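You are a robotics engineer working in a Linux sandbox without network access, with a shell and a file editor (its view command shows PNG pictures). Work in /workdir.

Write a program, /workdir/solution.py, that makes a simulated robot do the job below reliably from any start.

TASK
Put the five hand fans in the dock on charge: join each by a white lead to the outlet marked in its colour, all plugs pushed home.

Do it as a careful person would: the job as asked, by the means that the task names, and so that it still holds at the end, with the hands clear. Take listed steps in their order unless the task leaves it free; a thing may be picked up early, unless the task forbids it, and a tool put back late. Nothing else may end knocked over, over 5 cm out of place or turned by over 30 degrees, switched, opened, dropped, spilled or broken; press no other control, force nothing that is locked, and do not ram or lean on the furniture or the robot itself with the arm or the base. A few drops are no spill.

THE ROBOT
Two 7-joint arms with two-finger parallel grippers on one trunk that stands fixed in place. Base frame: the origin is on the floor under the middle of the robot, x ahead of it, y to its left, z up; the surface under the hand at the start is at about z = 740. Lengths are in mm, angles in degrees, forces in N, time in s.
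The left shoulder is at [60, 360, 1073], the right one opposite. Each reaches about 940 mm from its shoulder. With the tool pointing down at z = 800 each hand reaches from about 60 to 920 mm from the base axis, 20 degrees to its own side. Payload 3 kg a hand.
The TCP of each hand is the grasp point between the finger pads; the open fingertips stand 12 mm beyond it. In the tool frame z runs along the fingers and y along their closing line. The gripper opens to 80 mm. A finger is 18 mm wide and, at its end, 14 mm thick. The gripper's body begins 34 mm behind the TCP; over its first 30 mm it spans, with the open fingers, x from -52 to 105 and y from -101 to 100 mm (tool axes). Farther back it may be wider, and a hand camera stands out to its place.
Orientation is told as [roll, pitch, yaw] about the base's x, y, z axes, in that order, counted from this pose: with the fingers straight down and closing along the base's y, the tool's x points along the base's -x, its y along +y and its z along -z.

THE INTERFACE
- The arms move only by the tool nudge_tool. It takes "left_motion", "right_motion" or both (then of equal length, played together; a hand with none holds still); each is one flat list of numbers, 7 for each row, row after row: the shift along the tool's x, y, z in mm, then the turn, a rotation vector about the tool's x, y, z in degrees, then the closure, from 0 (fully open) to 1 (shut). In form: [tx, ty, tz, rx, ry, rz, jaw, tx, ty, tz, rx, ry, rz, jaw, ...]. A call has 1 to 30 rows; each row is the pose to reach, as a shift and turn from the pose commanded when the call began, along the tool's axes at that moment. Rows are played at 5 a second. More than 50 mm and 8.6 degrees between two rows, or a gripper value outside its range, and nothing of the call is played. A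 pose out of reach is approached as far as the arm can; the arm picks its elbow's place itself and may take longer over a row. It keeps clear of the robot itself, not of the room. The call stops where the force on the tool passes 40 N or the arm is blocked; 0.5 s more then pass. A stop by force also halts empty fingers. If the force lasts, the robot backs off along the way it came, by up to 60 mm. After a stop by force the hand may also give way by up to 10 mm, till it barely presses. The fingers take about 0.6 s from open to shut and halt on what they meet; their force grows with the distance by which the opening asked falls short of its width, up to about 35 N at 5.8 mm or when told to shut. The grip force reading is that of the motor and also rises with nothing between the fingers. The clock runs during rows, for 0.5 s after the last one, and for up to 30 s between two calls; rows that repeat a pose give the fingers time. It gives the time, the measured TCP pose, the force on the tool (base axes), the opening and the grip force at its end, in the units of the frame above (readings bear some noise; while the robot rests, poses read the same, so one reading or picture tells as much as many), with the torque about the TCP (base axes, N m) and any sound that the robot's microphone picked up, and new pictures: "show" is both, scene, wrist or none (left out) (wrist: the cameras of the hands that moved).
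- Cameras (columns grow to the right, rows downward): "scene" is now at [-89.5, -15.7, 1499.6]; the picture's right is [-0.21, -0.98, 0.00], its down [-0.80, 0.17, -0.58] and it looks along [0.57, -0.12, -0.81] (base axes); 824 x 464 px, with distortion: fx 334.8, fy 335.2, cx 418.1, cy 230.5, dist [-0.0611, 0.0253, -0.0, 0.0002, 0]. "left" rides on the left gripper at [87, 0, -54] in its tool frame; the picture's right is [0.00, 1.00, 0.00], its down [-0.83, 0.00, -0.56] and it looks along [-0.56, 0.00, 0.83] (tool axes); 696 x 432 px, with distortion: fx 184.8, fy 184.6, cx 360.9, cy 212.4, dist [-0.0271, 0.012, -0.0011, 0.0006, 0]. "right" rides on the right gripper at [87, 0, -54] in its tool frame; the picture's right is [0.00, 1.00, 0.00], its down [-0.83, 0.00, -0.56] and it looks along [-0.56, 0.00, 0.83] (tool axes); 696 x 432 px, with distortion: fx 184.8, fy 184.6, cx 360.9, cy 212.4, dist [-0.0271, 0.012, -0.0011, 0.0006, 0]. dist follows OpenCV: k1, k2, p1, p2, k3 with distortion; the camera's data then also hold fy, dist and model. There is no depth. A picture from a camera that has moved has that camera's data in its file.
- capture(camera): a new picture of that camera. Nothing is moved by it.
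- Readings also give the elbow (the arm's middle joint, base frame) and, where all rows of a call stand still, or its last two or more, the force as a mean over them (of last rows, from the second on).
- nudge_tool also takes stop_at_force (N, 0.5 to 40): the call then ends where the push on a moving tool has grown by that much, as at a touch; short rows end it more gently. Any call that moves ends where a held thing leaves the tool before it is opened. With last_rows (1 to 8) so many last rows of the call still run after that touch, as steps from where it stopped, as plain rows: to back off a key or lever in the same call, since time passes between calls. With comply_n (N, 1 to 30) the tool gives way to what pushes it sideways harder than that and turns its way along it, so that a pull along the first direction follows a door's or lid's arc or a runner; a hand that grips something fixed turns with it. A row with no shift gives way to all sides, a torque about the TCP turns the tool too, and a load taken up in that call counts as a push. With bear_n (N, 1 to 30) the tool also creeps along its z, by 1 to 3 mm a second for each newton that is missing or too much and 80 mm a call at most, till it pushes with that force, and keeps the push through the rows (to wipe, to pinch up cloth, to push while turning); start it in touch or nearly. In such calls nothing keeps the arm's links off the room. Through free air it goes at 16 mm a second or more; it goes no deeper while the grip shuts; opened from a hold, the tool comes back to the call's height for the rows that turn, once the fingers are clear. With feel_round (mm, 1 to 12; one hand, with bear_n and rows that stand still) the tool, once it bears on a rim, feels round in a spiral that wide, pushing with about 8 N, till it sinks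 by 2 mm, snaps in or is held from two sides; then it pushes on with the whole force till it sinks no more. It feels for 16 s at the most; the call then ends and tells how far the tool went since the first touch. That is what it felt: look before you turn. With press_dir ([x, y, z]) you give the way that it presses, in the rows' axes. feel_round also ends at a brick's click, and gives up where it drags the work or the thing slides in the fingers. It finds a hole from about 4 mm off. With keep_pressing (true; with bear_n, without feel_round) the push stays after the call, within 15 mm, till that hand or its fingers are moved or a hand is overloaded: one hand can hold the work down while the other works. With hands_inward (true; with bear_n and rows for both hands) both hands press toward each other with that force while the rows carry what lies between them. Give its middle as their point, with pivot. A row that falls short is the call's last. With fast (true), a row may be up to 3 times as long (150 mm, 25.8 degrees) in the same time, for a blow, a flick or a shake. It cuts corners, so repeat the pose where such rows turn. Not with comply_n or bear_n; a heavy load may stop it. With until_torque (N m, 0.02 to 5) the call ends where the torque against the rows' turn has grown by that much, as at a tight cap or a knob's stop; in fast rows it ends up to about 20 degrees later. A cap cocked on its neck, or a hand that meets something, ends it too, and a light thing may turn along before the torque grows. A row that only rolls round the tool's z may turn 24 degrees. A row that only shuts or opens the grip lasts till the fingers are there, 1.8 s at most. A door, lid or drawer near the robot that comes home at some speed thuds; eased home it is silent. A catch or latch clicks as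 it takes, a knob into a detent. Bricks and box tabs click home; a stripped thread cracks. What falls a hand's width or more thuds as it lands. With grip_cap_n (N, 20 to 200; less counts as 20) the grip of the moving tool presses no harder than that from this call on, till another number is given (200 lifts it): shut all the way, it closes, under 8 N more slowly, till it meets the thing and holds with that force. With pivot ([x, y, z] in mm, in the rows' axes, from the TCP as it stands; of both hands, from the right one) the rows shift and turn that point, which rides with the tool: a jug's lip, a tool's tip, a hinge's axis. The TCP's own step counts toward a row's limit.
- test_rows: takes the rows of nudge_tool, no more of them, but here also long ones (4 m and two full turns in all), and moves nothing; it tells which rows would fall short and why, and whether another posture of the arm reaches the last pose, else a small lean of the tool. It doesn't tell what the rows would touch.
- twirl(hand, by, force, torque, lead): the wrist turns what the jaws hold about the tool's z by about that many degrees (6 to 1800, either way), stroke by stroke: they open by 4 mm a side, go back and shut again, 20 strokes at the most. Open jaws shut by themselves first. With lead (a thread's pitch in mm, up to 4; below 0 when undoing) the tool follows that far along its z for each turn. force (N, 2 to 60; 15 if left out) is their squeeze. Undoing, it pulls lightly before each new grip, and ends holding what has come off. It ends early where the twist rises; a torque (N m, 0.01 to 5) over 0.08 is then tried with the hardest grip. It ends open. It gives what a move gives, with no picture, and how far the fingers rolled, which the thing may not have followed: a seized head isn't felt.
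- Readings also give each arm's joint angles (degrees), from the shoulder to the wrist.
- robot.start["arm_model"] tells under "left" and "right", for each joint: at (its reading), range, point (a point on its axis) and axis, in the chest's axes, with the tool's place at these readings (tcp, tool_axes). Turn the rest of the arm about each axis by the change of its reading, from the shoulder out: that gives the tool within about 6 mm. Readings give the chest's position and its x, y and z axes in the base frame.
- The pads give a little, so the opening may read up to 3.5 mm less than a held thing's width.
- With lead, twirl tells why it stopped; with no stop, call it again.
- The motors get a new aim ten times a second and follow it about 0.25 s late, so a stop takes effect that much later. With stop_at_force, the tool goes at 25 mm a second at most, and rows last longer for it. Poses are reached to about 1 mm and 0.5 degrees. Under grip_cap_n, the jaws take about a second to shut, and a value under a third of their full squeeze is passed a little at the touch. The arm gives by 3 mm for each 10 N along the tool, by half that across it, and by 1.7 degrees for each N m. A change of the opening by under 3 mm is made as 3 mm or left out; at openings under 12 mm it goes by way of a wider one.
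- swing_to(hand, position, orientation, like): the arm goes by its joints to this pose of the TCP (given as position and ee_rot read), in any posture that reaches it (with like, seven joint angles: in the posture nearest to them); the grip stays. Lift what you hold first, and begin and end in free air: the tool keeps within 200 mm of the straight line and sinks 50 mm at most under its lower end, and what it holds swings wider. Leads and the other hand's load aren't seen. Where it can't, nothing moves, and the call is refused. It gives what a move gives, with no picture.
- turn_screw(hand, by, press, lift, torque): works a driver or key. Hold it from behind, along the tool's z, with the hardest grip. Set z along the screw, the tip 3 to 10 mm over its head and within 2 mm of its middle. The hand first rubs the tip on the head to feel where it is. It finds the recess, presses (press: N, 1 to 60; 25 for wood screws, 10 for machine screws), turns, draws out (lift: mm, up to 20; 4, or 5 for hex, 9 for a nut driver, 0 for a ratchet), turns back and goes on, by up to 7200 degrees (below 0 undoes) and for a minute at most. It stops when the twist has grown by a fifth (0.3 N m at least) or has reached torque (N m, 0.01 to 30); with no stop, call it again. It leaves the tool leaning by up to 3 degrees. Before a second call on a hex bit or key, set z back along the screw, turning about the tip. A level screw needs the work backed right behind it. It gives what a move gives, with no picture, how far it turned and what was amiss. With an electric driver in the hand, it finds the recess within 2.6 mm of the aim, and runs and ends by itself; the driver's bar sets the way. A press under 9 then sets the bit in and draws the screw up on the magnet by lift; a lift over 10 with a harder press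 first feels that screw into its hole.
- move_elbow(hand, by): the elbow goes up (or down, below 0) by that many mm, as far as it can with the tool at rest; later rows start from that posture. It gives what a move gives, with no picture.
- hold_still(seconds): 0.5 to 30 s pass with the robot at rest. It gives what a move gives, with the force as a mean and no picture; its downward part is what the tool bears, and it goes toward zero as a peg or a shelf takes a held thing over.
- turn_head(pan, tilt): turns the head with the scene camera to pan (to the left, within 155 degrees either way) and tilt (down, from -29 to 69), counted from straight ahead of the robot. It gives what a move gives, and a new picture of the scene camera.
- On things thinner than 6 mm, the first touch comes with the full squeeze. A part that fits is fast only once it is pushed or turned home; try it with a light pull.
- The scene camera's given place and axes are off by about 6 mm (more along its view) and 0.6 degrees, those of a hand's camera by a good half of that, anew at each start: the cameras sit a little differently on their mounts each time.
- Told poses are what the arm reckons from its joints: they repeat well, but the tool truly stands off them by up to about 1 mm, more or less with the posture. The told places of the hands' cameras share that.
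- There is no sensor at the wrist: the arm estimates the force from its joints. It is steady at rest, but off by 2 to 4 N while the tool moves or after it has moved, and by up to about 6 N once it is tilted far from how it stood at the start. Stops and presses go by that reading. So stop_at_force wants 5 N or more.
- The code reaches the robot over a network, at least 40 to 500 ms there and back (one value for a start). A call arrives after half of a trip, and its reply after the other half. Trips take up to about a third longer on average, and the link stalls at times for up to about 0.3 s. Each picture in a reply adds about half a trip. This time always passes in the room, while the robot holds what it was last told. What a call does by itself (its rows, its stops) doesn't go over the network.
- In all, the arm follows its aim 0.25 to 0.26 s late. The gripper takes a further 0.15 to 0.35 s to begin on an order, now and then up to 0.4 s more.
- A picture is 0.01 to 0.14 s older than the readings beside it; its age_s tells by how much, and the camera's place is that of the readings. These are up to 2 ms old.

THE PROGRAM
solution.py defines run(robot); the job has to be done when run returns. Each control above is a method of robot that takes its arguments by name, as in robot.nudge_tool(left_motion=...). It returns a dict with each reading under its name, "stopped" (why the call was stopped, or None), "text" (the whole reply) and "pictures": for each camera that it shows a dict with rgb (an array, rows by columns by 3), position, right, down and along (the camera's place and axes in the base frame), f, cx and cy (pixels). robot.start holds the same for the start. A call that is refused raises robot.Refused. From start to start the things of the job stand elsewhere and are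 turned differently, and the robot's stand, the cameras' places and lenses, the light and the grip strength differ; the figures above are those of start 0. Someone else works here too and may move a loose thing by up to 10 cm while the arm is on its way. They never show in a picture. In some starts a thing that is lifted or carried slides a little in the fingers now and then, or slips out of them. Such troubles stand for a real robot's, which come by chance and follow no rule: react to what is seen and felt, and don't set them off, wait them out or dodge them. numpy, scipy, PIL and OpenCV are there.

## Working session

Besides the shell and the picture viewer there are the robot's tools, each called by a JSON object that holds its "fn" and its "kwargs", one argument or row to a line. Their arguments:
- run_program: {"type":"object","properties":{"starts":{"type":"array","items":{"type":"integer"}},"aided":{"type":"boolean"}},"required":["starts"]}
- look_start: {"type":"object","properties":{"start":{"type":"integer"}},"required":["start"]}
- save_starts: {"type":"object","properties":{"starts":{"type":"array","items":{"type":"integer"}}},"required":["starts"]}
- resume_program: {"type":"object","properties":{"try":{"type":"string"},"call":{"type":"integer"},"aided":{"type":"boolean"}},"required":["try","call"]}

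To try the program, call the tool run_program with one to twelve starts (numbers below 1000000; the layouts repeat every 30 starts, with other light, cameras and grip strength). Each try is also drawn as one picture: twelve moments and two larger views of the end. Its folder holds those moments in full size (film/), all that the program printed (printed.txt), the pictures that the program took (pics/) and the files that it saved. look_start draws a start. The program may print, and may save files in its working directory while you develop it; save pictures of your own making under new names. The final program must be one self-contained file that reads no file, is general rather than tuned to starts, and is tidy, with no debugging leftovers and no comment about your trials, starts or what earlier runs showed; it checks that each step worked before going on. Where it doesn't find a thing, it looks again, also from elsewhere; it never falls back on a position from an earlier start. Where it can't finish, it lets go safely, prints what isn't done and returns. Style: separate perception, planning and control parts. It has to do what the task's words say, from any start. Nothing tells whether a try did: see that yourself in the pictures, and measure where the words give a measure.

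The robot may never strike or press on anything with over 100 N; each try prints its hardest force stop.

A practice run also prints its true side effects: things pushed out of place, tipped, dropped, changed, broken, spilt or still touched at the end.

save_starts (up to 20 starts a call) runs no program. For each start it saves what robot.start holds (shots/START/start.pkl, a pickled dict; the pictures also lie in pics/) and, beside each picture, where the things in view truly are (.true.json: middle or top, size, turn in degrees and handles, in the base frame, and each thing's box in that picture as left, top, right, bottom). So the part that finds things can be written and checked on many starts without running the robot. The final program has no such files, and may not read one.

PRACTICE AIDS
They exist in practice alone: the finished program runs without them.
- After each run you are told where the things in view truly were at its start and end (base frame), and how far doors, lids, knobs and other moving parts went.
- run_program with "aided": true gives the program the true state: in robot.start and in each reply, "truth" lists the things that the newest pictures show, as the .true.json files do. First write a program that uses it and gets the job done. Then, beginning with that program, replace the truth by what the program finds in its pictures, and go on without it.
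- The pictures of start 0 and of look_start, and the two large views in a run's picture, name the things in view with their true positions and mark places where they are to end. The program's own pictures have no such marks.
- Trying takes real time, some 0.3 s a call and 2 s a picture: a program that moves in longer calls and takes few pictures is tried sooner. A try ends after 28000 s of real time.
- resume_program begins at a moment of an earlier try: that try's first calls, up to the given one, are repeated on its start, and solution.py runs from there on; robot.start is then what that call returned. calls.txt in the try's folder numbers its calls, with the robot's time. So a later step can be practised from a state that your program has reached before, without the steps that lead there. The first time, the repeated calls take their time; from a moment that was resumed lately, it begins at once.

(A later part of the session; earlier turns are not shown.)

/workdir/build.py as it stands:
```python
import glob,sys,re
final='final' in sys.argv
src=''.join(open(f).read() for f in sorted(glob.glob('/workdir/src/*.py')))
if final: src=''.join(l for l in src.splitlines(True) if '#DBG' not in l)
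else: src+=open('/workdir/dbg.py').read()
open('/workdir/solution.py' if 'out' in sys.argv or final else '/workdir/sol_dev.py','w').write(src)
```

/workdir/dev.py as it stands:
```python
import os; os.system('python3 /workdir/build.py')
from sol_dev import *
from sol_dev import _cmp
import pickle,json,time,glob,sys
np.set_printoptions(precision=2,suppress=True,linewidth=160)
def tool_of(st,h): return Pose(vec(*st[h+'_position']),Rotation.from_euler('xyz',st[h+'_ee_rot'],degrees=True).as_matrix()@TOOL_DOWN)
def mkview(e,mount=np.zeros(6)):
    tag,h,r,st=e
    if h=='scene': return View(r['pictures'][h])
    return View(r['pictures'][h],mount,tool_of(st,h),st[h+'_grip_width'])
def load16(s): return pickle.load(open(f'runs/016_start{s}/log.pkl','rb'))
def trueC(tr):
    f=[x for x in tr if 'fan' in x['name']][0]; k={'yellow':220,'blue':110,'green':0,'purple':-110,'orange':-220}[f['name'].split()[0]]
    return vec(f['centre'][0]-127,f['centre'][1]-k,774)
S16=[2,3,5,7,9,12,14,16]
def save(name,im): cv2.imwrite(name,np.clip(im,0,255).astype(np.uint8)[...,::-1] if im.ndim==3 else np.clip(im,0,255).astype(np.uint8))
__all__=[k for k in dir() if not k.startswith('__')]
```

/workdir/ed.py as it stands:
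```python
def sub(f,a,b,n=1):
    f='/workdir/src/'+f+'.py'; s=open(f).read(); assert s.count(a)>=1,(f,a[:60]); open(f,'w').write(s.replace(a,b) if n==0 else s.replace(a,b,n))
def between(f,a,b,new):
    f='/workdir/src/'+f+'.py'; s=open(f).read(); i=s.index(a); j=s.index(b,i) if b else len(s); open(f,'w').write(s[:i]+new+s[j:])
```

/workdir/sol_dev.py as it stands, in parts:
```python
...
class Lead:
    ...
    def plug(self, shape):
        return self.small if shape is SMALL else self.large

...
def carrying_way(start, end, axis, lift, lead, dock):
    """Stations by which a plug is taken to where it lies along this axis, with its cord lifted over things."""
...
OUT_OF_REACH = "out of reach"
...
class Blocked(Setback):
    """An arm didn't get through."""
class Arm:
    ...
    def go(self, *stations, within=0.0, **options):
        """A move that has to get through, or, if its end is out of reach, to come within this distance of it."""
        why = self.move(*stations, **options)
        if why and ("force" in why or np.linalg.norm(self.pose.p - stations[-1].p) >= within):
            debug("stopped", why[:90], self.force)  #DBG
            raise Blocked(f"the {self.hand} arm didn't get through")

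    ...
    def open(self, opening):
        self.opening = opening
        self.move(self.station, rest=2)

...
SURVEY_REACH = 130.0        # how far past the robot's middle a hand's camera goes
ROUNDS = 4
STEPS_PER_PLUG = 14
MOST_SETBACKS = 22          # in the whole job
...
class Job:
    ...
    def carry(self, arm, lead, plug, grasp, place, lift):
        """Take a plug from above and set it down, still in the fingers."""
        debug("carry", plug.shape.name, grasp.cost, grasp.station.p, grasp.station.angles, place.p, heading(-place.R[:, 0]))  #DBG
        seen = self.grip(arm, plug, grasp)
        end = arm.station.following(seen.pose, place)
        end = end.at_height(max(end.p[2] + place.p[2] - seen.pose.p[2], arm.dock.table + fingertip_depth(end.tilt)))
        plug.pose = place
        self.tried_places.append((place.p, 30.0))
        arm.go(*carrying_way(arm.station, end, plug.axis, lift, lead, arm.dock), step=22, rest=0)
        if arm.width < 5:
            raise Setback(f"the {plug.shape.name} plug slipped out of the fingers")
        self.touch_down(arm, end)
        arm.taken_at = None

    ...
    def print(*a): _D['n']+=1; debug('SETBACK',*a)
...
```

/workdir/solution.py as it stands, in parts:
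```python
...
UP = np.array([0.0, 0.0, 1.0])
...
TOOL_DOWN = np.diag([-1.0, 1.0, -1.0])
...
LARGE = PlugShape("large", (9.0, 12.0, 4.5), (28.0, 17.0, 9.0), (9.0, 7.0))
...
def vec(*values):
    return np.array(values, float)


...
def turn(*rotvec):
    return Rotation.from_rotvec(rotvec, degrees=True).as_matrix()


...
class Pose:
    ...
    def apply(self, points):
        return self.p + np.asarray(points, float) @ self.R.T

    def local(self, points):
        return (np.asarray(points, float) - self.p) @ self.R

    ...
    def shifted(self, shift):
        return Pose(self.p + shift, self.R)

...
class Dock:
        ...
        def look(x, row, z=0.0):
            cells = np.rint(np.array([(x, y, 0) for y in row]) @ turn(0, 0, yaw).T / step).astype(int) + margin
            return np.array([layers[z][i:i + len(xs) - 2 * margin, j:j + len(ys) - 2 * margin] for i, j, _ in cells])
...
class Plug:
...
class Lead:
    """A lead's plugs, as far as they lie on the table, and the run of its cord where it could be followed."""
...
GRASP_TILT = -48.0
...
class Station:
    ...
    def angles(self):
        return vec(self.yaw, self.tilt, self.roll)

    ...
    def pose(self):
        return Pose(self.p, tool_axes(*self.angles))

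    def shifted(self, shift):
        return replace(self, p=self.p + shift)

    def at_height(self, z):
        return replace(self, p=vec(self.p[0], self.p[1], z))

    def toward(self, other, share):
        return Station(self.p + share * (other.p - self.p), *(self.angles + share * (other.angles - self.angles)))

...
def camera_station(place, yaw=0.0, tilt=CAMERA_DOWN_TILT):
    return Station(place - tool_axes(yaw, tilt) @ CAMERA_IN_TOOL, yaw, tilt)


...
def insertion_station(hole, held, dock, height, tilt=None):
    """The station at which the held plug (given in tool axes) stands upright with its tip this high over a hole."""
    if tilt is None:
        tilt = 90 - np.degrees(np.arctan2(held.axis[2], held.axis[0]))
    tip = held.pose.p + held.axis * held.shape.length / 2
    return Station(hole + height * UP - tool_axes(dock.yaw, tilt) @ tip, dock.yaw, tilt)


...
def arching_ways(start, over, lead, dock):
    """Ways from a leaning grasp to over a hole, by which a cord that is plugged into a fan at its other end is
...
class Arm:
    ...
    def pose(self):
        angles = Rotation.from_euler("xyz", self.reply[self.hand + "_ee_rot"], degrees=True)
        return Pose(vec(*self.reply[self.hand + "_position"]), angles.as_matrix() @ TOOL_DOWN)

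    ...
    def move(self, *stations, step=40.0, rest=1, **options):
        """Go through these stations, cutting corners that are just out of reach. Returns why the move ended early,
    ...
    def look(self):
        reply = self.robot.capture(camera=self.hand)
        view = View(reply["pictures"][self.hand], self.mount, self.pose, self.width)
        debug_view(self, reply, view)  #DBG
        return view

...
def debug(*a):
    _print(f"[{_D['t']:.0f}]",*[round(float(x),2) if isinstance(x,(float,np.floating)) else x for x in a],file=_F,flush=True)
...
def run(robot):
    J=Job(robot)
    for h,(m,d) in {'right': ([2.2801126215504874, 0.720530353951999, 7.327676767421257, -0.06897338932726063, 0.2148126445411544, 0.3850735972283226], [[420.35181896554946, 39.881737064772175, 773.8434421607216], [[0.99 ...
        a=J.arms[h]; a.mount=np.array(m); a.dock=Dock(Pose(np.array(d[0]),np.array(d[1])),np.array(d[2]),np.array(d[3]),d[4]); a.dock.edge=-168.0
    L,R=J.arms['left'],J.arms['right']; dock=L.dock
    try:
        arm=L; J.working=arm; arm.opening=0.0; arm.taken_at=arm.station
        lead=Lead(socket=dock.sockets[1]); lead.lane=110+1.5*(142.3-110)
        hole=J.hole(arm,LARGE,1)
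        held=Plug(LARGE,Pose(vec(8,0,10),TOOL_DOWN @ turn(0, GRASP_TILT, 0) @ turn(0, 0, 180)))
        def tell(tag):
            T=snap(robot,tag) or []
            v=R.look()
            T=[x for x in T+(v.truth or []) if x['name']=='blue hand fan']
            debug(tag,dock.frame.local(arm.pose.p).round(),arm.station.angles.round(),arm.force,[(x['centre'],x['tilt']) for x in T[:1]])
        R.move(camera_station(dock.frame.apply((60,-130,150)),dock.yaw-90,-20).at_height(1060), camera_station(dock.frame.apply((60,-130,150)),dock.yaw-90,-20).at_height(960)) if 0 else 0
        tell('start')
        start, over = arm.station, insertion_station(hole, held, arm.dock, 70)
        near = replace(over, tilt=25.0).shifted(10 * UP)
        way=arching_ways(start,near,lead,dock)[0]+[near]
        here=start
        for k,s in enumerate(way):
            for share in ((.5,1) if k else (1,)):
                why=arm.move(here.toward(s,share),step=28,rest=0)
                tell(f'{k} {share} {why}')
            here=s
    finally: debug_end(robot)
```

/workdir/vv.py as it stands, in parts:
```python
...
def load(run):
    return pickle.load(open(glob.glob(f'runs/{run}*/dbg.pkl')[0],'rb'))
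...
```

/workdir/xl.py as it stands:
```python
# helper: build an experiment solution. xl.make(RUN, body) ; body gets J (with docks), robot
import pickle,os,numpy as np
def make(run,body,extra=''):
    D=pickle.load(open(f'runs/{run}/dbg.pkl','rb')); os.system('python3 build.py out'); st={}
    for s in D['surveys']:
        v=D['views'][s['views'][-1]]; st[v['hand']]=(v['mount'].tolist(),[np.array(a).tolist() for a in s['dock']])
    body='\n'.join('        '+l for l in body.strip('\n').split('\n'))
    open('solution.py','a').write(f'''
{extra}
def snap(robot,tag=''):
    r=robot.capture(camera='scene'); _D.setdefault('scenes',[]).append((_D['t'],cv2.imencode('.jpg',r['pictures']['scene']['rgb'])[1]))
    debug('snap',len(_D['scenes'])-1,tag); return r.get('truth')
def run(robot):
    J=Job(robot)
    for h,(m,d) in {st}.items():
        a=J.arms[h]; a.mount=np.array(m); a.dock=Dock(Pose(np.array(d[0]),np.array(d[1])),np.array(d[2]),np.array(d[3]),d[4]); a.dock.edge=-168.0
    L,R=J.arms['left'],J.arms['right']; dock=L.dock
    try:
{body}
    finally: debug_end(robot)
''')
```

{"fn": "resume_program", "kwargs": {
  "try": "069_start197",
  "call": 271,
  "aided": true
}}

```text
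start 197: the program ran to its end; ended at 444 s after 35 calls; force stops 0; side effects: charging lead2 a is still touched; charging lead2 is still touched; picture: runs/072_start197/film.png
truly, at the start (base frame, mm): white lead middle [374.0, 352.0, 743.0]; large plug middle [375.0, 243.0, 744.0], turned -175.0 degrees; small plug middle [413.0, 247.0, 744.0], turned -168.0 degrees; white lead middle [320.0, 382.0, 743.0]; large plug middle [285.0, 277.0, 744.0], turned 171.0 degrees; small plug middle [322.0, 271.0, 744.0], turned 172.0 degrees; white lead middle [311.0, -64.0, 742.0]; large plug middle [301.0, 47.0, 744.0], turned -4.0 degrees; small plug middle [339.0, 44.0, 744.0], turned -4.0 degrees; white lead middle [413.0, -299.0, 742.0]; large plug middle [390.0, -190.0, 744.0], turned 2.0 degrees; small plug middle [428.0, -189.0, 744.0], turned 2.0 degrees; white lead middle [335.0, -277.0, 742.0]; large plug middle [320.0, -167.0, 744.0], turned -2.0 degrees; small plug middle [358.0, -168.0, 744.0], turned -2.0 degrees; yellow hand fan middle [547.0, 260.0, 769.0], turned -90.0 degrees
truly, at the end (base frame, mm): white lead middle [338.0, 335.0, 742.0]; large plug middle [371.0, 235.0, 744.0], turned -146.0 degrees; small plug middle [408.0, 244.0, 744.0], turned -146.0 degrees; white lead middle [498.0, -18.0, 808.0]; large plug middle [421.0, 40.0, 788.0], turned 89.0 degrees; small plug middle [538.0, 40.0, 794.0], turned 89.0 degrees; white lead middle [413.0, -299.0, 742.0]; large plug middle [390.0, -190.0, 744.0], turned 2.0 degrees; small plug middle [428.0, -189.0, 744.0], turned 2.0 degrees; white lead middle [335.0, -277.0, 742.0]; large plug middle [320.0, -167.0, 744.0], turned -2.0 degrees; small plug middle [358.0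, -168.0, 744.0], turned -2.0 degrees; blue hand fan middle [431.0, 219.0, 775.0], turned -133.0 degrees; green hand fan middle [547.0, 40.0, 769.0], turned -90.0 degrees; yellow hand fan middle [547.0, 260.0, 769.0], turned -89.0 degrees; purple hand fan middle [547.0, -70.0, 769.0], turned -90.0 degrees
```

```bash
cd /workdir; cut -c1-200 runs/072_start197/log.txt; python3 - <<'E'
import pickle,cv2,numpy as np
D=pickle.load(open('runs/072_start197/dbg.pkl','rb'))
ims=[cv2.resize(cv2.imdecode(b,1)[130:330,180:520],None,fx=1.5,fy=1.5,interpolation=cv2.INTER_CUBIC) for t,b in D['scenes'][:9]]
cv2.imwrite('v/m.png',np.vstack([np.hstack(ims[i:i+3]) for i in (0,3,6)]))
E
```

```text
[0] snap 0 start
[0] start [-101.  179.  -19.] [-15. -48.   0.] [-1.7 -0.5 -1.4] [([547.0, 149.0, 769.0], 0)]
[431] snap 1 0 1 None
[431] 0 1 None [-101.  179.    9.] [-15. -48.   0.] [-3.2 -0.7 -2.2] [([547.0, 149.0, 769.0], 0)]
[432] snap 2 1 0.5 None
[432] 1 0.5 None [-147.  169.   11.] [ -7. -36.   0.] [-0.2  0.2 -2.1] [([547.0, 149.0, 769.0], 0)]
[433] snap 3 1 1 None
[433] 1 1 None [-193.  159.   14.] [ -0. -25.   0.] [-0.4 -0.6 -2. ] [([546.0, 150.0, 769.0], 0)]
[434] snap 4 2 0.5 None
[434] 2 0.5 None [-186.  159.   64.] [ -0. -25.   0.] [ 0.3 -1.5 -2.4] [([546.0, 150.0, 769.0], 0)]
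[436] snap 5 2 1 None
[436] 2 1 None [-180.  158.  116.] [ -0. -25.   0.] [ 0.4 -0.8 -2.7] [([540.0, 150.0, 777.0], 11)]
[437] snap 6 3 0.5 None
[437] 3 0.5 None [-120.  159.  173.] [ -0. -14.   0.] [-0.5  0.3 -3.5] [([537.0, 167.0, 784.0], 23)]
[439] snap 7 3 1 None
[439] 3 1 None [-60. 159. 231.] [-0. -2.  0.] [-2.2  1.5 -2.1] [([348.0, 227.0, 808.0], 5)]
[440] snap 8 4 0.5 None
[440] 4 0.5 None [-31. 125. 206.] [-0. 11.  0.] [-0.4  0.  -2.7] [([406.0, 184.0, 793.0], 6)]
[441] snap 9 4 1 None
[441] 4 1 None [ -0.  91. 180.] [-0. 25.  0.] [ 0.3  0.6 -1.8] [([417.0, 189.0, 789.0], 12)]
[442] snap 10 5 0.5 None
[442] 5 0.5 None [ -0.  90. 148.] [-0. 25.  0.] [ 0.1  0.9 -1.9] [([431.0, 219.0, 775.0], 21)]
[444] snap 11 5 1 None
[444] 5 1 None [ -1.  90. 115.] [-0. 25.  0.] [ 0.9 -0.1 -2.5] [([431.0, 219.0, 775.0], 21)]
```

View /workdir/v/m.png

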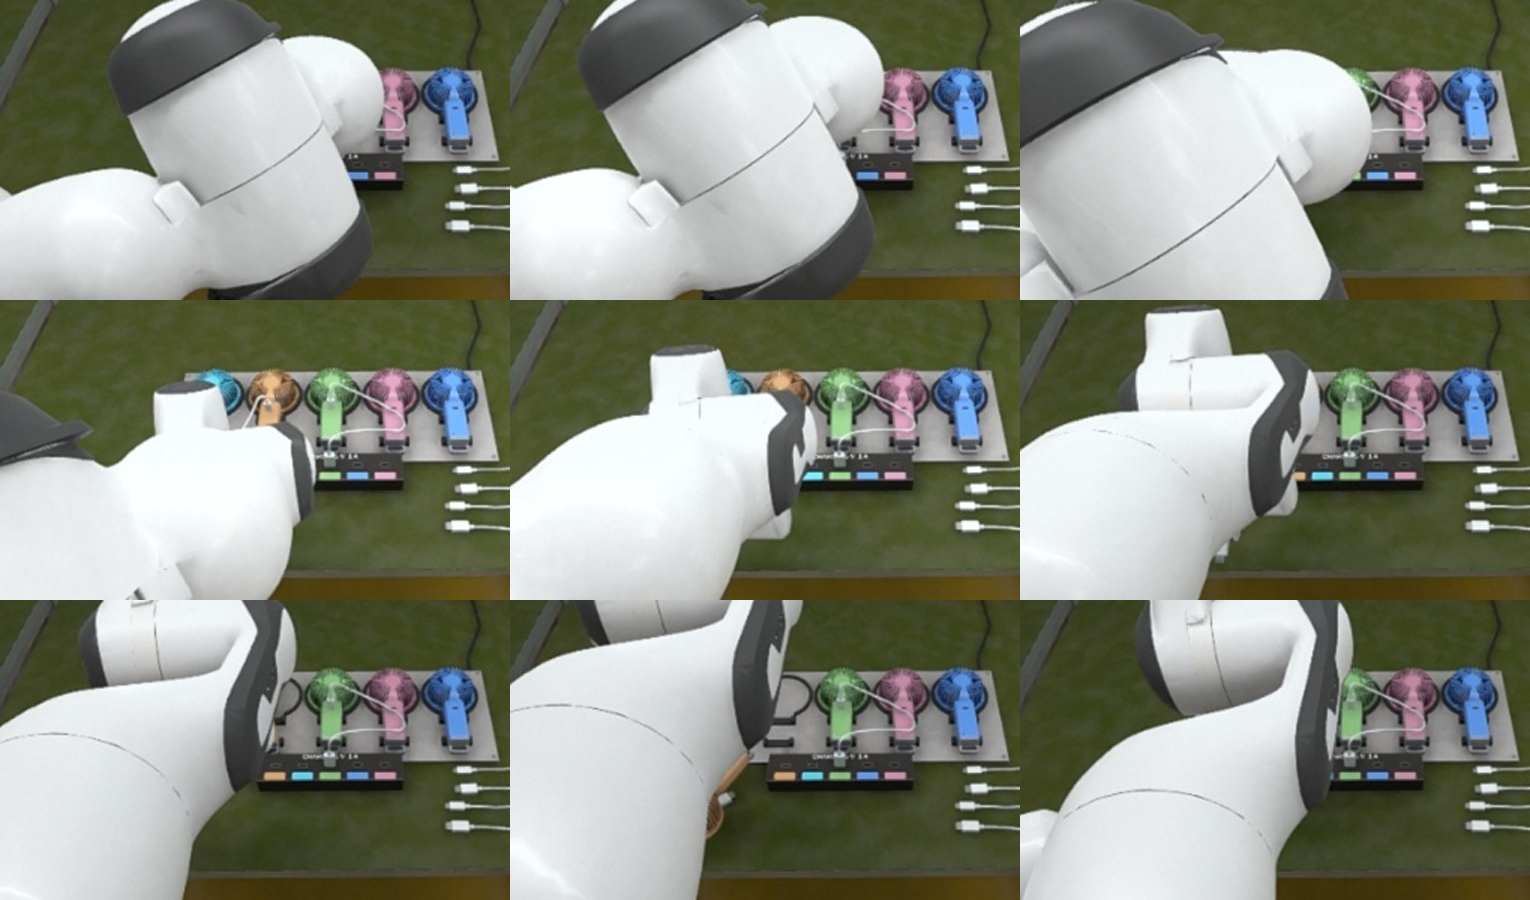

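```bash
cd /workdir && cat > x9.py <<'E'
import xl
xl.make('069_start197','''
arm=L; J.working=arm; arm.opening=0.0; arm.taken_at=arm.station
lead=Lead(socket=dock.sockets[1]); lead.lane=110+1.5*(142.3-110)
hole=J.hole(arm,LARGE,1)
held=Plug(LARGE,Pose(vec(8,0,10),TOOL_DOWN @ turn(0, GRASP_TILT, 0) @ turn(0, 0, 180)))
def tell(tag):
    v=R.look(); arm.look()
    T=[x for x in (v.truth or []) if x['name']=='blue hand fan']
    debug(tag,dock.frame.local(arm.pose.p).round(),arm.station.angles.round(),arm.force,[(x['centre'],x['tilt']) for x in T[:1]])
start, over = arm.station, insertion_station(hole, held, arm.dock, 70)
near = replace(over, tilt=25.0).shifted(10 * UP)
way=arching_ways(start,near,lead,dock)[0]+[near]
arm.move(*way[:2],step=28)
s=camera_station(dock.frame.apply((85,150,100)),dock.yaw+90,0)
debug(R.move(s.at_height(1060),s)); tell('low')
arm.move(way[1].toward(way[2],.5)); tell('half')
arm.move(way[1].toward(way[2],.8)); tell('.8')
''')
E
python3 x9.py && python3 -m py_compile solution.py
```

```text
(no output)
```

{"fn": "resume_program", "kwargs": {
  "try": "069_start197",
  "call": 271,
  "aided": true
}}

```text
start 197: the program ran to its end; ended at 442 s after 11 calls; force stops 0; side effects: charging lead2 a is still touched; charging lead2 is still touched; picture: runs/073_start197/film.png
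truly, at the start (base frame, mm): white lead middle [374.0, 352.0, 743.0]; large plug middle [375.0, 243.0, 744.0], turned -175.0 degrees; small plug middle [413.0, 247.0, 744.0], turned -168.0 degrees; white lead middle [320.0, 382.0, 743.0]; large plug middle [285.0, 277.0, 744.0], turned 171.0 degrees; small plug middle [322.0, 271.0, 744.0], turned 172.0 degrees; white lead middle [311.0, -64.0, 742.0]; large plug middle [301.0, 47.0, 744.0], turned -4.0 degrees; small plug middle [339.0, 44.0, 744.0], turned -4.0 degrees; white lead middle [413.0, -299.0, 742.0]; large plug middle [390.0, -190.0, 744.0], turned 2.0 degrees; small plug middle [428.0, -189.0, 744.0], turned 2.0 degrees; white lead middle [335.0, -277.0, 742.0]; large plug middle [320.0, -167.0, 744.0], turned -2.0 degrees; small plug middle [358.0, -168.0, 744.0], turned -2.0 degrees; yellow hand fan middle [547.0, 260.0, 769.0], turned -90.0 degrees
truly, at the end (base frame, mm): white lead middle [338.0, 335.0, 742.0]; large plug middle [371.0, 235.0, 744.0], turned -146.0 degrees; small plug middle [408.0, 244.0, 744.0], turned -146.0 degrees; white lead middle [375.0, 188.0, 831.0]; large plug middle [214.0, 199.0, 772.0], turned -91.0 degrees; small plug middle [533.0, 150.0, 794.0], turned 91.0 degrees; white lead middle [498.0, -18.0, 808.0]; large plug middle [421.0, 40.0, 788.0], turned 89.0 degrees; white lead middle [335.0, -277.0, 742.0]; yellow hand fan middle [547.0, 260.0, 769.0], turned -90.0 degrees; blue hand fan middle [546.0, 150.0, 769.0], turned -90.0 degrees; green hand fan middle [547.0, 40.0, 769.0], turned -90.0 degrees
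```

```bash
cd /workdir; cut -c1-200 runs/073_start197/log.txt; python3 vv.py 073_start197 2 1.1 - 0 1 2 3 4 5
```

```text
[440]    ! right hand out of reach, approached as far as the arm can: row 8 (row 8: the arm would meet the other arm; short by 30.0 mm and 0.0 degrees)
[440] out of reach
[440] low [-193.  159.   14.] [ -0. -25.   0.] [-0.1 -1.  -1.5] [([546.0, 150.0, 769.0], 0)]
[441]    ! left hand out of reach, approached as far as the arm can: row 1 (row 1: the arm would meet the other arm; short by 26.0 mm and 0.0 degrees)
[441] half [-193.  159.   14.] [  0. -25.   0.] [-0.4 -0.9 -1.7] [([546.0, 150.0, 769.0], 0)]
[442]    ! left hand out of reach, approached as far as the arm can: row 1 (row 1: the arm would meet the other arm; short by 28.0 mm and 0.0 degrees)
[442] .8 [-193.  159.   14.] [  0. -25.   0.] [-0.5 -0.9 -1.6] [([546.0, 150.0, 769.0], 0)]
```

View /workdir/v/m.png

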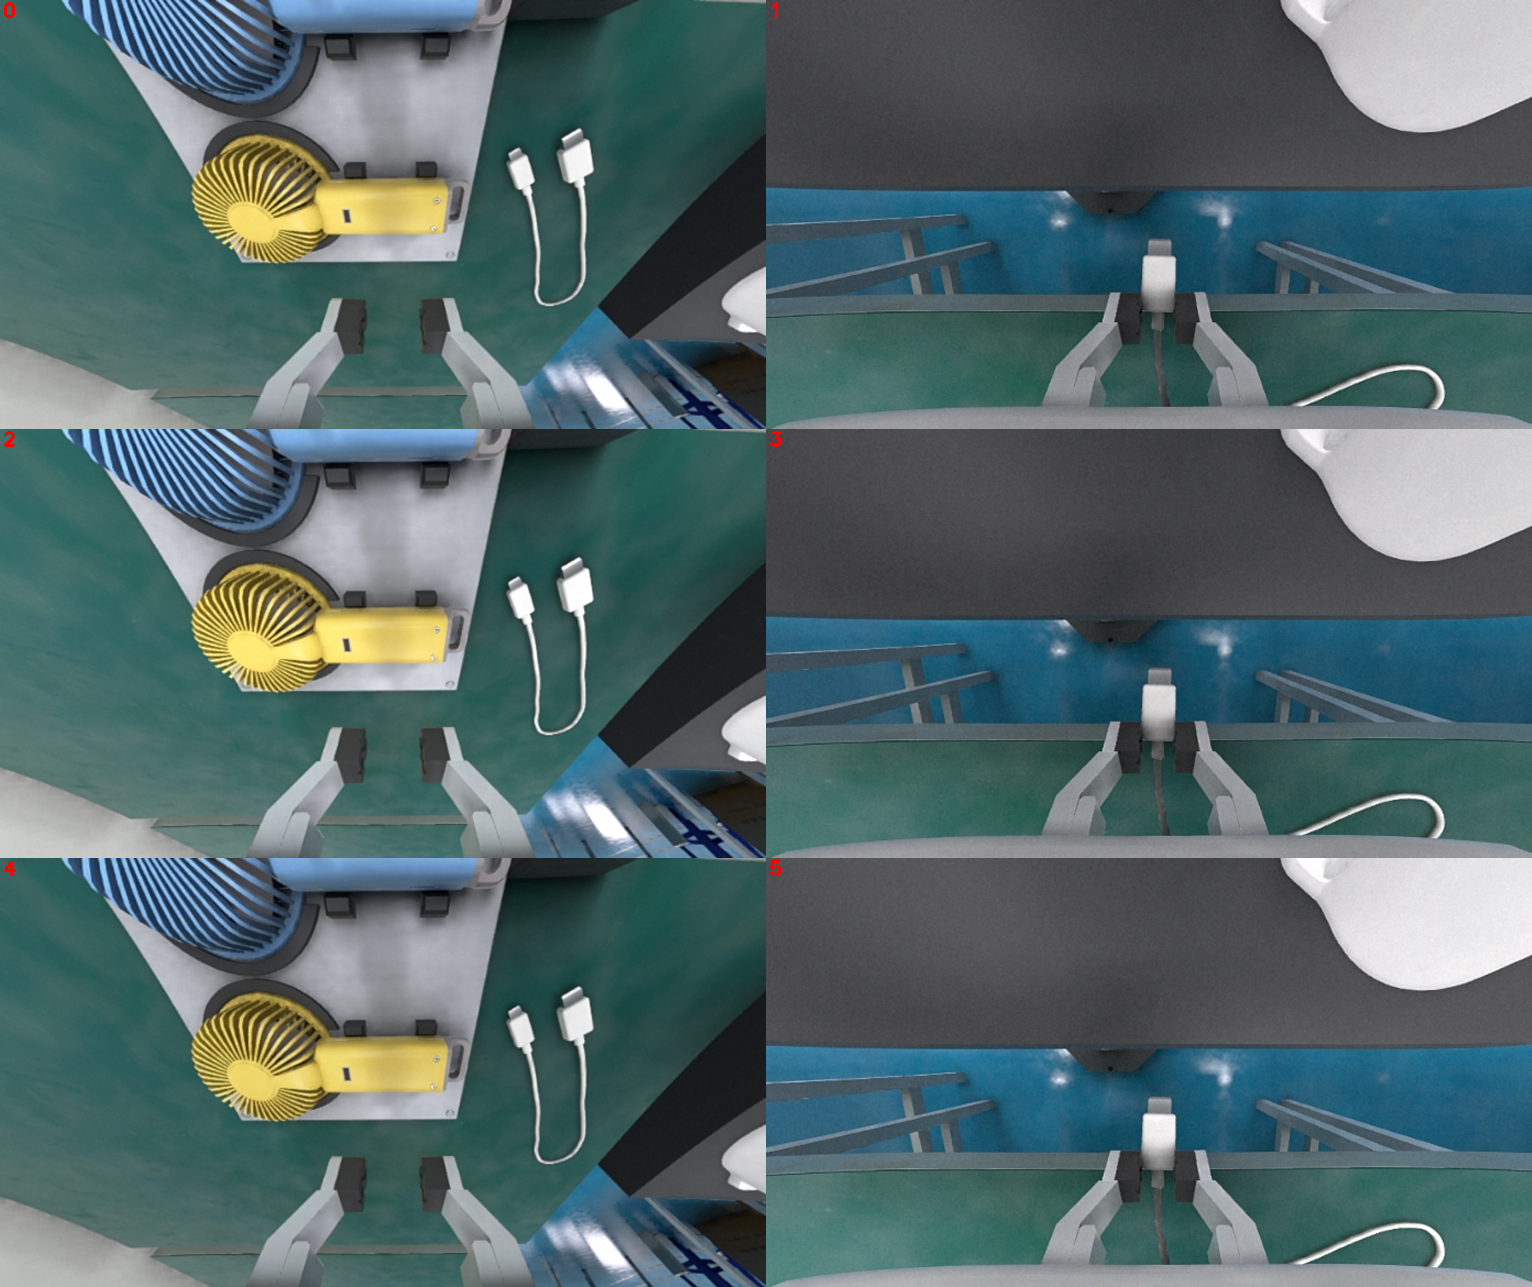

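```bash
cd /workdir && cat > x9.py <<'E'
import xl
xl.make('069_start197','''
arm=L; J.working=arm; arm.opening=0.0; arm.taken_at=arm.station
lead=Lead(socket=dock.sockets[1]); lead.lane=110+1.5*(142.3-110)
hole=J.hole(arm,LARGE,1)
held=Plug(LARGE,Pose(vec(8,0,10),TOOL_DOWN @ turn(0, GRASP_TILT, 0) @ turn(0, 0, 180)))
def tell(tag):
    v=R.look()
    T=[x for x in (v.truth or []) if x['name']=='white lead']
    debug(tag,dock.frame.local(arm.pose.p).round(),arm.station.angles.round(),arm.force,[(x['centre'],x.get('size')) for x in T])
start, over = arm.station, insertion_station(hole, held, arm.dock, 70)
near = replace(over, tilt=25.0).shifted(10 * UP)
way=arching_ways(start,near,lead,dock)[0]+[near]
s=camera_station(dock.frame.apply((60,-90,120)),dock.yaw-90,30)
debug(R.move(s.at_height(1060),s)); tell('start')
arm.move(*way[:2],step=28); tell('low')
arm.move(way[1].toward(way[2],.5)); tell('half')
arm.move(way[1].toward(way[2],.8)); tell('.8')
''')
E
python3 x9.py && python3 -m py_compile solution.py
```

```text
(no output)
```

{"fn": "resume_program", "kwargs": {
  "try": "069_start197",
  "call": 271,
  "aided": true
}}

```text
start 197: the program ran to its end; ended at 439 s after 8 calls; force stops 0; side effects: charging lead2 a is still touched; charging lead2 is still touched; picture: runs/074_start197/film.png
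truly, at the start (base frame, mm): white lead middle [374.0, 352.0, 743.0]; large plug middle [375.0, 243.0, 744.0], turned -175.0 degrees; small plug middle [413.0, 247.0, 744.0], turned -168.0 degrees; white lead middle [320.0, 382.0, 743.0]; large plug middle [285.0, 277.0, 744.0], turned 171.0 degrees; small plug middle [322.0, 271.0, 744.0], turned 172.0 degrees; white lead middle [311.0, -64.0, 742.0]; large plug middle [301.0, 47.0, 744.0], turned -4.0 degrees; small plug middle [339.0, 44.0, 744.0], turned -4.0 degrees; white lead middle [413.0, -299.0, 742.0]; large plug middle [390.0, -190.0, 744.0], turned 2.0 degrees; small plug middle [428.0, -189.0, 744.0], turned 2.0 degrees; white lead middle [335.0, -277.0, 742.0]; large plug middle [320.0, -167.0, 744.0], turned -2.0 degrees; small plug middle [358.0, -168.0, 744.0], turned -2.0 degrees; yellow hand fan middle [547.0, 260.0, 769.0], turned -90.0 degrees
truly, at the end (base frame, mm): white lead middle [338.0, 335.0, 742.0]; large plug middle [371.0, 235.0, 744.0], turned -146.0 degrees; white lead middle [379.0, 190.0, 882.0]; large plug middle [225.0, 199.0, 853.0], turned -91.0 degrees; white lead middle [498.0, -18.0, 808.0]; large plug middle [421.0, 40.0, 788.0], turned 89.0 degrees; small plug middle [538.0, 40.0, 794.0], turned 89.0 degrees; white lead middle [413.0, -299.0, 742.0]; large plug middle [390.0, -190.0, 744.0], turned 2.0 degrees; small plug middle [428.0, -189.0, 744.0], turned 2.0 degrees; white lead middle [335.0, -277.0, 742.0]; large plug middle [320.0, -167.0, 744.0], turned -2.0 degrees; small plug middle [358.0, -168.0, 744.0], turned -2.0 degrees; orange hand fan middle [547.0, -180.0, 769.0], turned -90.0 degrees; purple hand fan middle [547.0, -70.0, 769.0], turned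 -90.0 degrees; green hand fan middle [547.0, 40.0, 769.0], turned -90.0 degrees
```

```bash
cd /workdir; cut -c1-300 runs/074_start197/log.txt; python3 vv.py 074_start197 2 1.1 - 0 1 2 3
```

```text
[434]    ! right hand out of reach, approached as far as the arm can: row 18 (row 18: the arm would meet the other arm; short by 34.0 mm and 0.0 degrees)
[434] out of reach
[434] start [-101.  179.  -19.] [-15. -48.   0.] [-1.7 -0.5 -1.4] [([338.0, 335.0, 742.0], None), ([454.0, 188.0, 777.0], None), ([498.0, -18.0, 808.0], None), ([413.0, -299.0, 742.0], None), ([335.0, -277.0, 742.0], None)]
[436] low [-193.  159.   14.] [ -0. -25.   0.] [ 0.4  1.4 -2.1] [([338.0, 335.0, 742.0], None), ([376.0, 189.0, 831.0], None), ([498.0, -18.0, 808.0], None), ([413.0, -299.0, 742.0], None), ([335.0, -277.0, 742.0], None)]
[438] half [-186.  159.   65.] [ -0. -25.   0.] [-0.4  1.  -2.7] [([338.0, 335.0, 742.0], None), ([379.0, 188.0, 862.0], None), ([498.0, -18.0, 808.0], None), ([413.0, -299.0, 742.0], None), ([335.0, -277.0, 742.0], None)]
[439] .8 [-182.  159.   95.] [ -0. -25.   0.] [-1.9 -1.1 -2. ] [([338.0, 335.0, 742.0], None), ([379.0, 190.0, 882.0], None), ([498.0, -18.0, 808.0], None), ([413.0, -299.0, 742.0], None), ([335.0, -277.0, 742.0], None)]
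```

View /workdir/v/m.png

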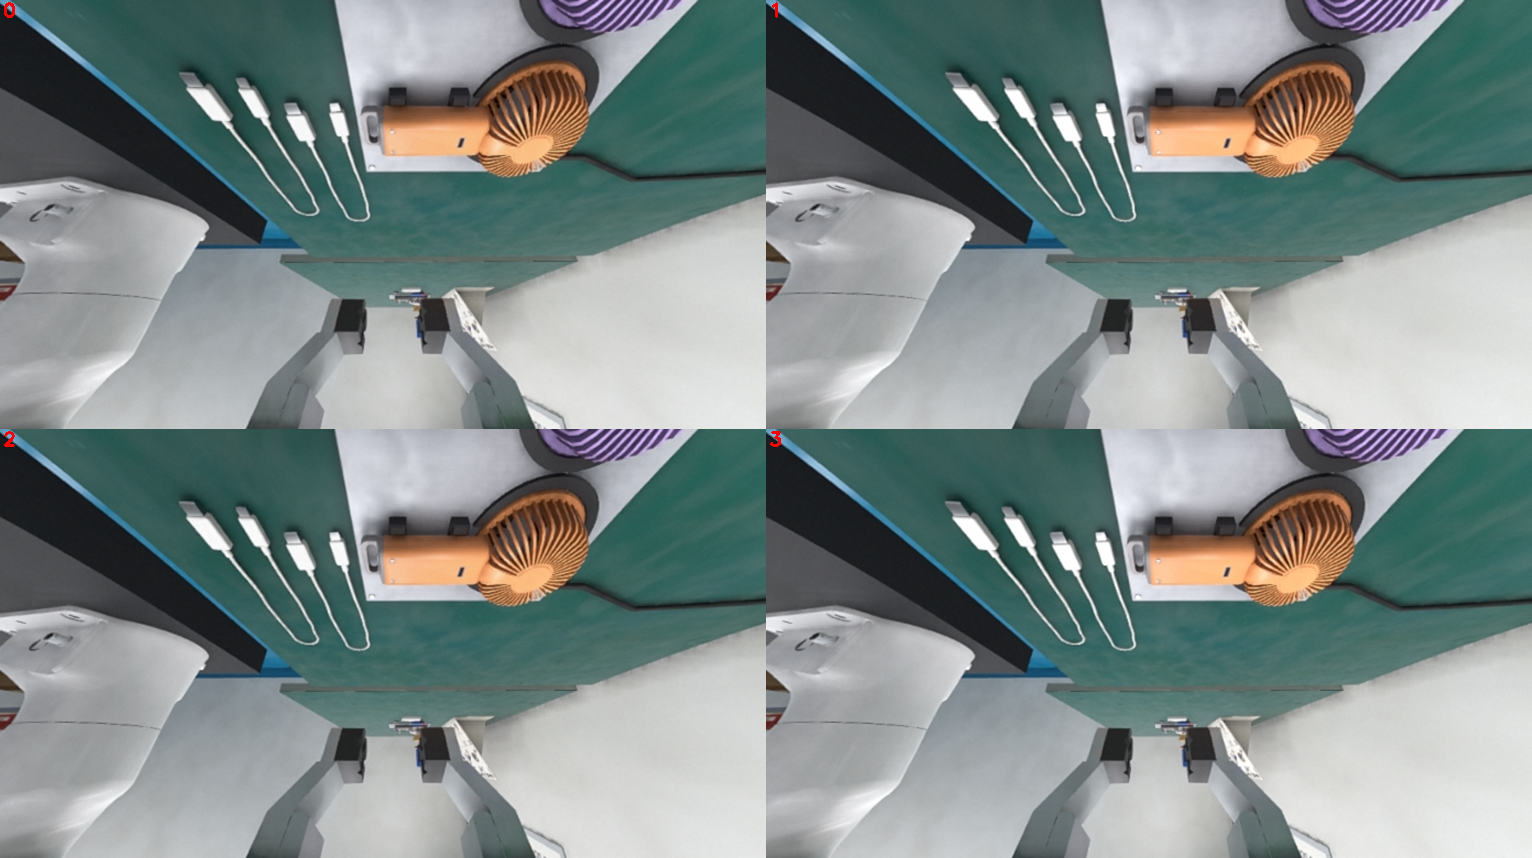

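```bash
cd /workdir && python3 - <<'E'
import glob,re
for f in sorted(glob.glob('runs/06[3-9]_*/log.txt')):
    L=[l.rstrip() for l in open(f)]
    for i,l in enumerate(L):
        if "didn't get through" in l:
            ctx=L[max(0,i-14):i]
            ks=[k for k,c in enumerate(ctx) if re.search(r'\] +(carry|haul|layout|unfold|transfer|scrape|survey|caged)',c)]
            c=ctx[ks[-1]:] if ks else ctx
            if 'carry' in c[0]:
                print(f[5:17],c[0][:75],'| gripped' if any('grip' in x for x in c) else '| -',[re.search(r'\((row.*?mm)',x)[1].replace("the arm would meet the robot's","").replace('(1 is at the shoulder)','') if '(row' in x else '40N' for x in c if '(row' in x or '40 N' in x][-2:])
E
```

```text
064_start146 [953] carry large 0.0 [328.3 166.9 756.5] [-170.9    0.     0. ] [285.2 204 | gripped ['row 8: joint 1, 4 at its end ; short by 14.0 mm', 'row 1: joint 1, 4 at its end ; short by 34.0 mm']
064_start146 [1016] carry large 0.0 [286.9 165.2 754.6] [17.8  0.   0. ] [275.3 114.7 74 | gripped ['row 6: joint 4 at its end ; short by 18.0 mm']
064_start146 [1066] carry large 3.8 [298.  158.4 755.8] [-158.8   15.     0. ] [305.2 23 | gripped ['row 6:  body; short by 19.0 mm']
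064_start146 [1566] carry small 0.0 [323.4 266.7 756.4] [-85.   0.   0.] [335.2 309.7 74 | gripped ['40N', '40N']
064_start146 [2172] carry small 0.0 [367.5 260.3 753.9] [-30.4   0.    0. ] [277.2  70.  | gripped []
064_start146 [2342] carry small 0.0 [304.9 -62.7 752.7] [150.9   0.    0. ] [ 276.9 -110 | gripped []
064_start146 [3634] carry small 0.0 [ 291.9 -150.4  757. ] [-72.9   0.    0. ] [ 285.3 - | - []
064_start146 [3790] carry small 1.0 [ 271.5 -154.1  755.1] [92.2  0.   0. ] [ 345.3 -140 | gripped []
064_start146 [4283] carry small 0.0 [ 323.1 -190.4  755.6] [89.8  0.   0. ] [ 295.3 -185 | gripped []
064_start146 [4340] carry small 0.0 [ 294.2 -185.2  754.2] [68.4  0.   0. ] [ 295.3 -215 | gripped []
064_start152 [2380] carry large 0.0 [ 475.6 -147.6  752.4] [-10.5   0.    0. ] [ 457.  - | gripped []
064_start165 [1541] carry large 0.0 [419.5 -79.3 752.6] [-10.3   0.    0. ] [397.2 -74.3 | gripped ['40N', '40N']
064_start165 [2193] carry large 0.0 [ 445.3 -173.9  753.1] [31.6  0.   0. ] [ 397.2 -104 | gripped []
064_start165 [4167] carry small 0.75 [ 460.  -116.5  756.3] [-5.8  0.   0. ] [407.2 -59. | gripped []
064_start167 [2268] carry large 0.0 [301.8  73.9 753.3] [39.2  0.   0. ] [276.1 174.9 74 | gripped []
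064_start167 [2503] carry large 0.0 [333.9 219.7 752.7] [8.6 0.  0. ] [277.  205.3 744.  | gripped []
064_start167 [3921] carry large 0.0 [314.5 221.  752.7] [30.5  0.   0. ] [286.9 190.3 74 | gripped []
064_start167 [3969] carry large 0.0 [294.8 190.4 752.7] [5.9 0.  0. ] [277.  220.3 744.  | gripped []
064_start167 [4213] carry large 0.0 [320.7 262.6 753.3] [-171.    0.    0.] [326.2 294.9 | gripped ['row 11: joint 4 at its end ; short by 21.0 mm', 'row 1: joint 4 at its end ; short by 31.0 mm']
064_start167 [4276] carry large 1.2 [323.4 262.3 755.3] [ 10.3 -15.    0. ] [276.1 159.9 | gripped []
067_start181 [524] carry large 0.0 [ 427.9 -154.1  755.2] [-1.6  0.   0. ] [377.5 -40.1  | gripped []
067_start185 [227] carry large 0.0 [ 336.5 -117.4  752.9] [20.1  0.   0. ] [ 328.  -149. | gripped []
067_start187 [807] carry small 1.5 [405.3  54.4 753.2] [104.4   0.    0. ] [398.   30.6  | gripped []
067_start197 [322] carry large 0.0 [357.9 161.6 753.7] [-166.4    0.     0. ] [288.  189 | gripped ['row 9: joint 4 at its end ; short by 20.0 mm']
069_start188 [607] carry large 0.0 [293.5 156.5 753.5] [-171.6    0.     0. ] [276.7 144 | gripped ['row 6: joint 4 at its end ; short by 21.0 mm']
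069_start197 [328] carry large 0.0 [329.6 181.8 753.6] [-177.1    0.     0. ] [287.9 189 | gripped ['row 6:  body; short by 4.0 mm', 'row 1: joint 4 at its end ; short by 20.0 mm']
```

```bash
cd /workdir && cat > /tmp/e.py <<'E'
from ed import *
sub('h_job','''        arm.go(*carrying_way(arm.station, end, plug.axis, lift, lead, arm.dock), step=22, rest=0)
''','''        way = carrying_way(arm.station, end, plug.axis, lift, lead, arm.dock)
        why = arm.move(*way, step=22, rest=0)
        here, across = arm.dock.frame.local([arm.station.p, way[-3].p])[:, 0]
        if why == OUT_OF_REACH and lead.socket is not None and here < min(across, DRAWN_OUT):
            debug("going on", here, across)  #DBG
            back = arm.station.shifted((across - here + 10) * arm.dock.frame.R[:, 0])
            why = arm.move(back, *way[-3:], step=22, rest=0)
        if why:
            raise Blocked(f"the {arm.hand} arm didn't get through")
''')
sub('h_job','''ROUNDS = 4
''','''DRAWN_OUT = -135.0          # a plugged cord that is drawn this far to the front is clear of its fan
ROUNDS = 4
''')
E
PYTHONPATH=. python3 /tmp/e.py; cat go.py; grep -n " 3[01][0-9]\.[0-9] s" runs/069_start197/calls.txt | tr '\n' ';'
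```

```text
# go.py RUN seated(S2,L2) [stop_after_n_seated] : solution that carries on the job from a resumed state
import xl,sys
n=int(sys.argv[3]) if len(sys.argv)>3 else 99
xl.make(sys.argv[1],f'''
J.seated={{({{'S':SMALL,'L':LARGE}}[s[0]],int(s[1])) for s in '{sys.argv[2]}'.split(',') if len(s)==2}}
J.leads=[Lead(socket=dock.sockets[f]) for sh,f in J.seated if sh is SMALL and (LARGE,f) not in J.seated]
seat=J.seat
def limited(f,s):
    ok=seat(f,s)
    if len(J.seated)>={n}: raise Setback('enough')
    return ok
J.seat=limited
try: J.work()
except Setback as e: debug(e)
J.finish()
''')
182:182 300.6 s nudge_tool;183:183 303.1 s nudge_tool;184:184 306.2 s nudge_tool;185:185 307.8 s nudge_tool;186:186 309.1 s nudge_tool;187:187 310.7 s nudge_tool;188:188 310.7 s capture;189:189 310.9 s test_rows;190:190 312.1 s nudge_tool;191:191 317.5 s swing_to;192:192 319.6 s nudge_tool;193:193 319.7 s capture;
```

```bash
cd /workdir && python3 go.py 069_start197 S2,L2,S1 6 && python3 -m py_compile solution.py
```

```text
(no output)
```

{"fn": "resume_program", "kwargs": {
  "try": "069_start197",
  "call": 187,
  "aided": true
}}

```text
start 197: the program ran to its end; ended at 868 s after 374 calls; force stops 1, the hardest at 40 N; side effects: none; picture: runs/075_start197/film.png
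truly, at the start (base frame, mm): white lead middle [374.0, 352.0, 743.0]; large plug middle [375.0, 243.0, 744.0], turned -175.0 degrees; small plug middle [413.0, 247.0, 744.0], turned -168.0 degrees; white lead middle [320.0, 382.0, 743.0]; large plug middle [285.0, 277.0, 744.0], turned 171.0 degrees; small plug middle [322.0, 271.0, 744.0], turned 172.0 degrees; white lead middle [311.0, -64.0, 742.0]; large plug middle [301.0, 47.0, 744.0], turned -4.0 degrees; small plug middle [339.0, 44.0, 744.0], turned -4.0 degrees; white lead middle [413.0, -299.0, 742.0]; large plug middle [390.0, -190.0, 744.0], turned 2.0 degrees; small plug middle [428.0, -189.0, 744.0], turned 2.0 degrees; white lead middle [335.0, -277.0, 742.0]; large plug middle [320.0, -167.0, 744.0], turned -2.0 degrees; small plug middle [358.0, -168.0, 744.0], turned -2.0 degrees; yellow hand fan middle [547.0, 260.0, 769.0], turned -90.0 degrees
truly, at the end (base frame, mm): white lead middle [371.0, 403.0, 742.0]; large plug middle [328.0, 296.0, 744.0], turned 165.0 degrees; small plug middle [390.0, 294.0, 744.0], turned -179.0 degrees; white lead middle [475.0, 137.0, 797.0]; large plug middle [420.0, 130.0, 788.0], turned -89.0 degrees; small plug middle [537.0, 149.0, 794.0], turned 92.0 degrees; white lead middle [498.0, -18.0, 808.0]; large plug middle [421.0, 40.0, 788.0], turned 89.0 degrees; small plug middle [538.0, 40.0, 794.0], turned 89.0 degrees; white lead middle [413.0, -299.0, 742.0]; large plug middle [390.0, -190.0, 744.0], turned 2.0 degrees; small plug middle [428.0, -189.0, 744.0], turned 2.0 degrees; white lead middle [488.0, -107.0, 799.0]; large plug middle [419.0, -50.0, 788.0], turned 90.0 degrees; small plug middle [537.0, -70.0, 794.0], turned 89.0 degrees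; yellow hand fan middle [547.0, 260.0, 769.0], turned -90.0 degrees
seated 6 setbacks 6
```

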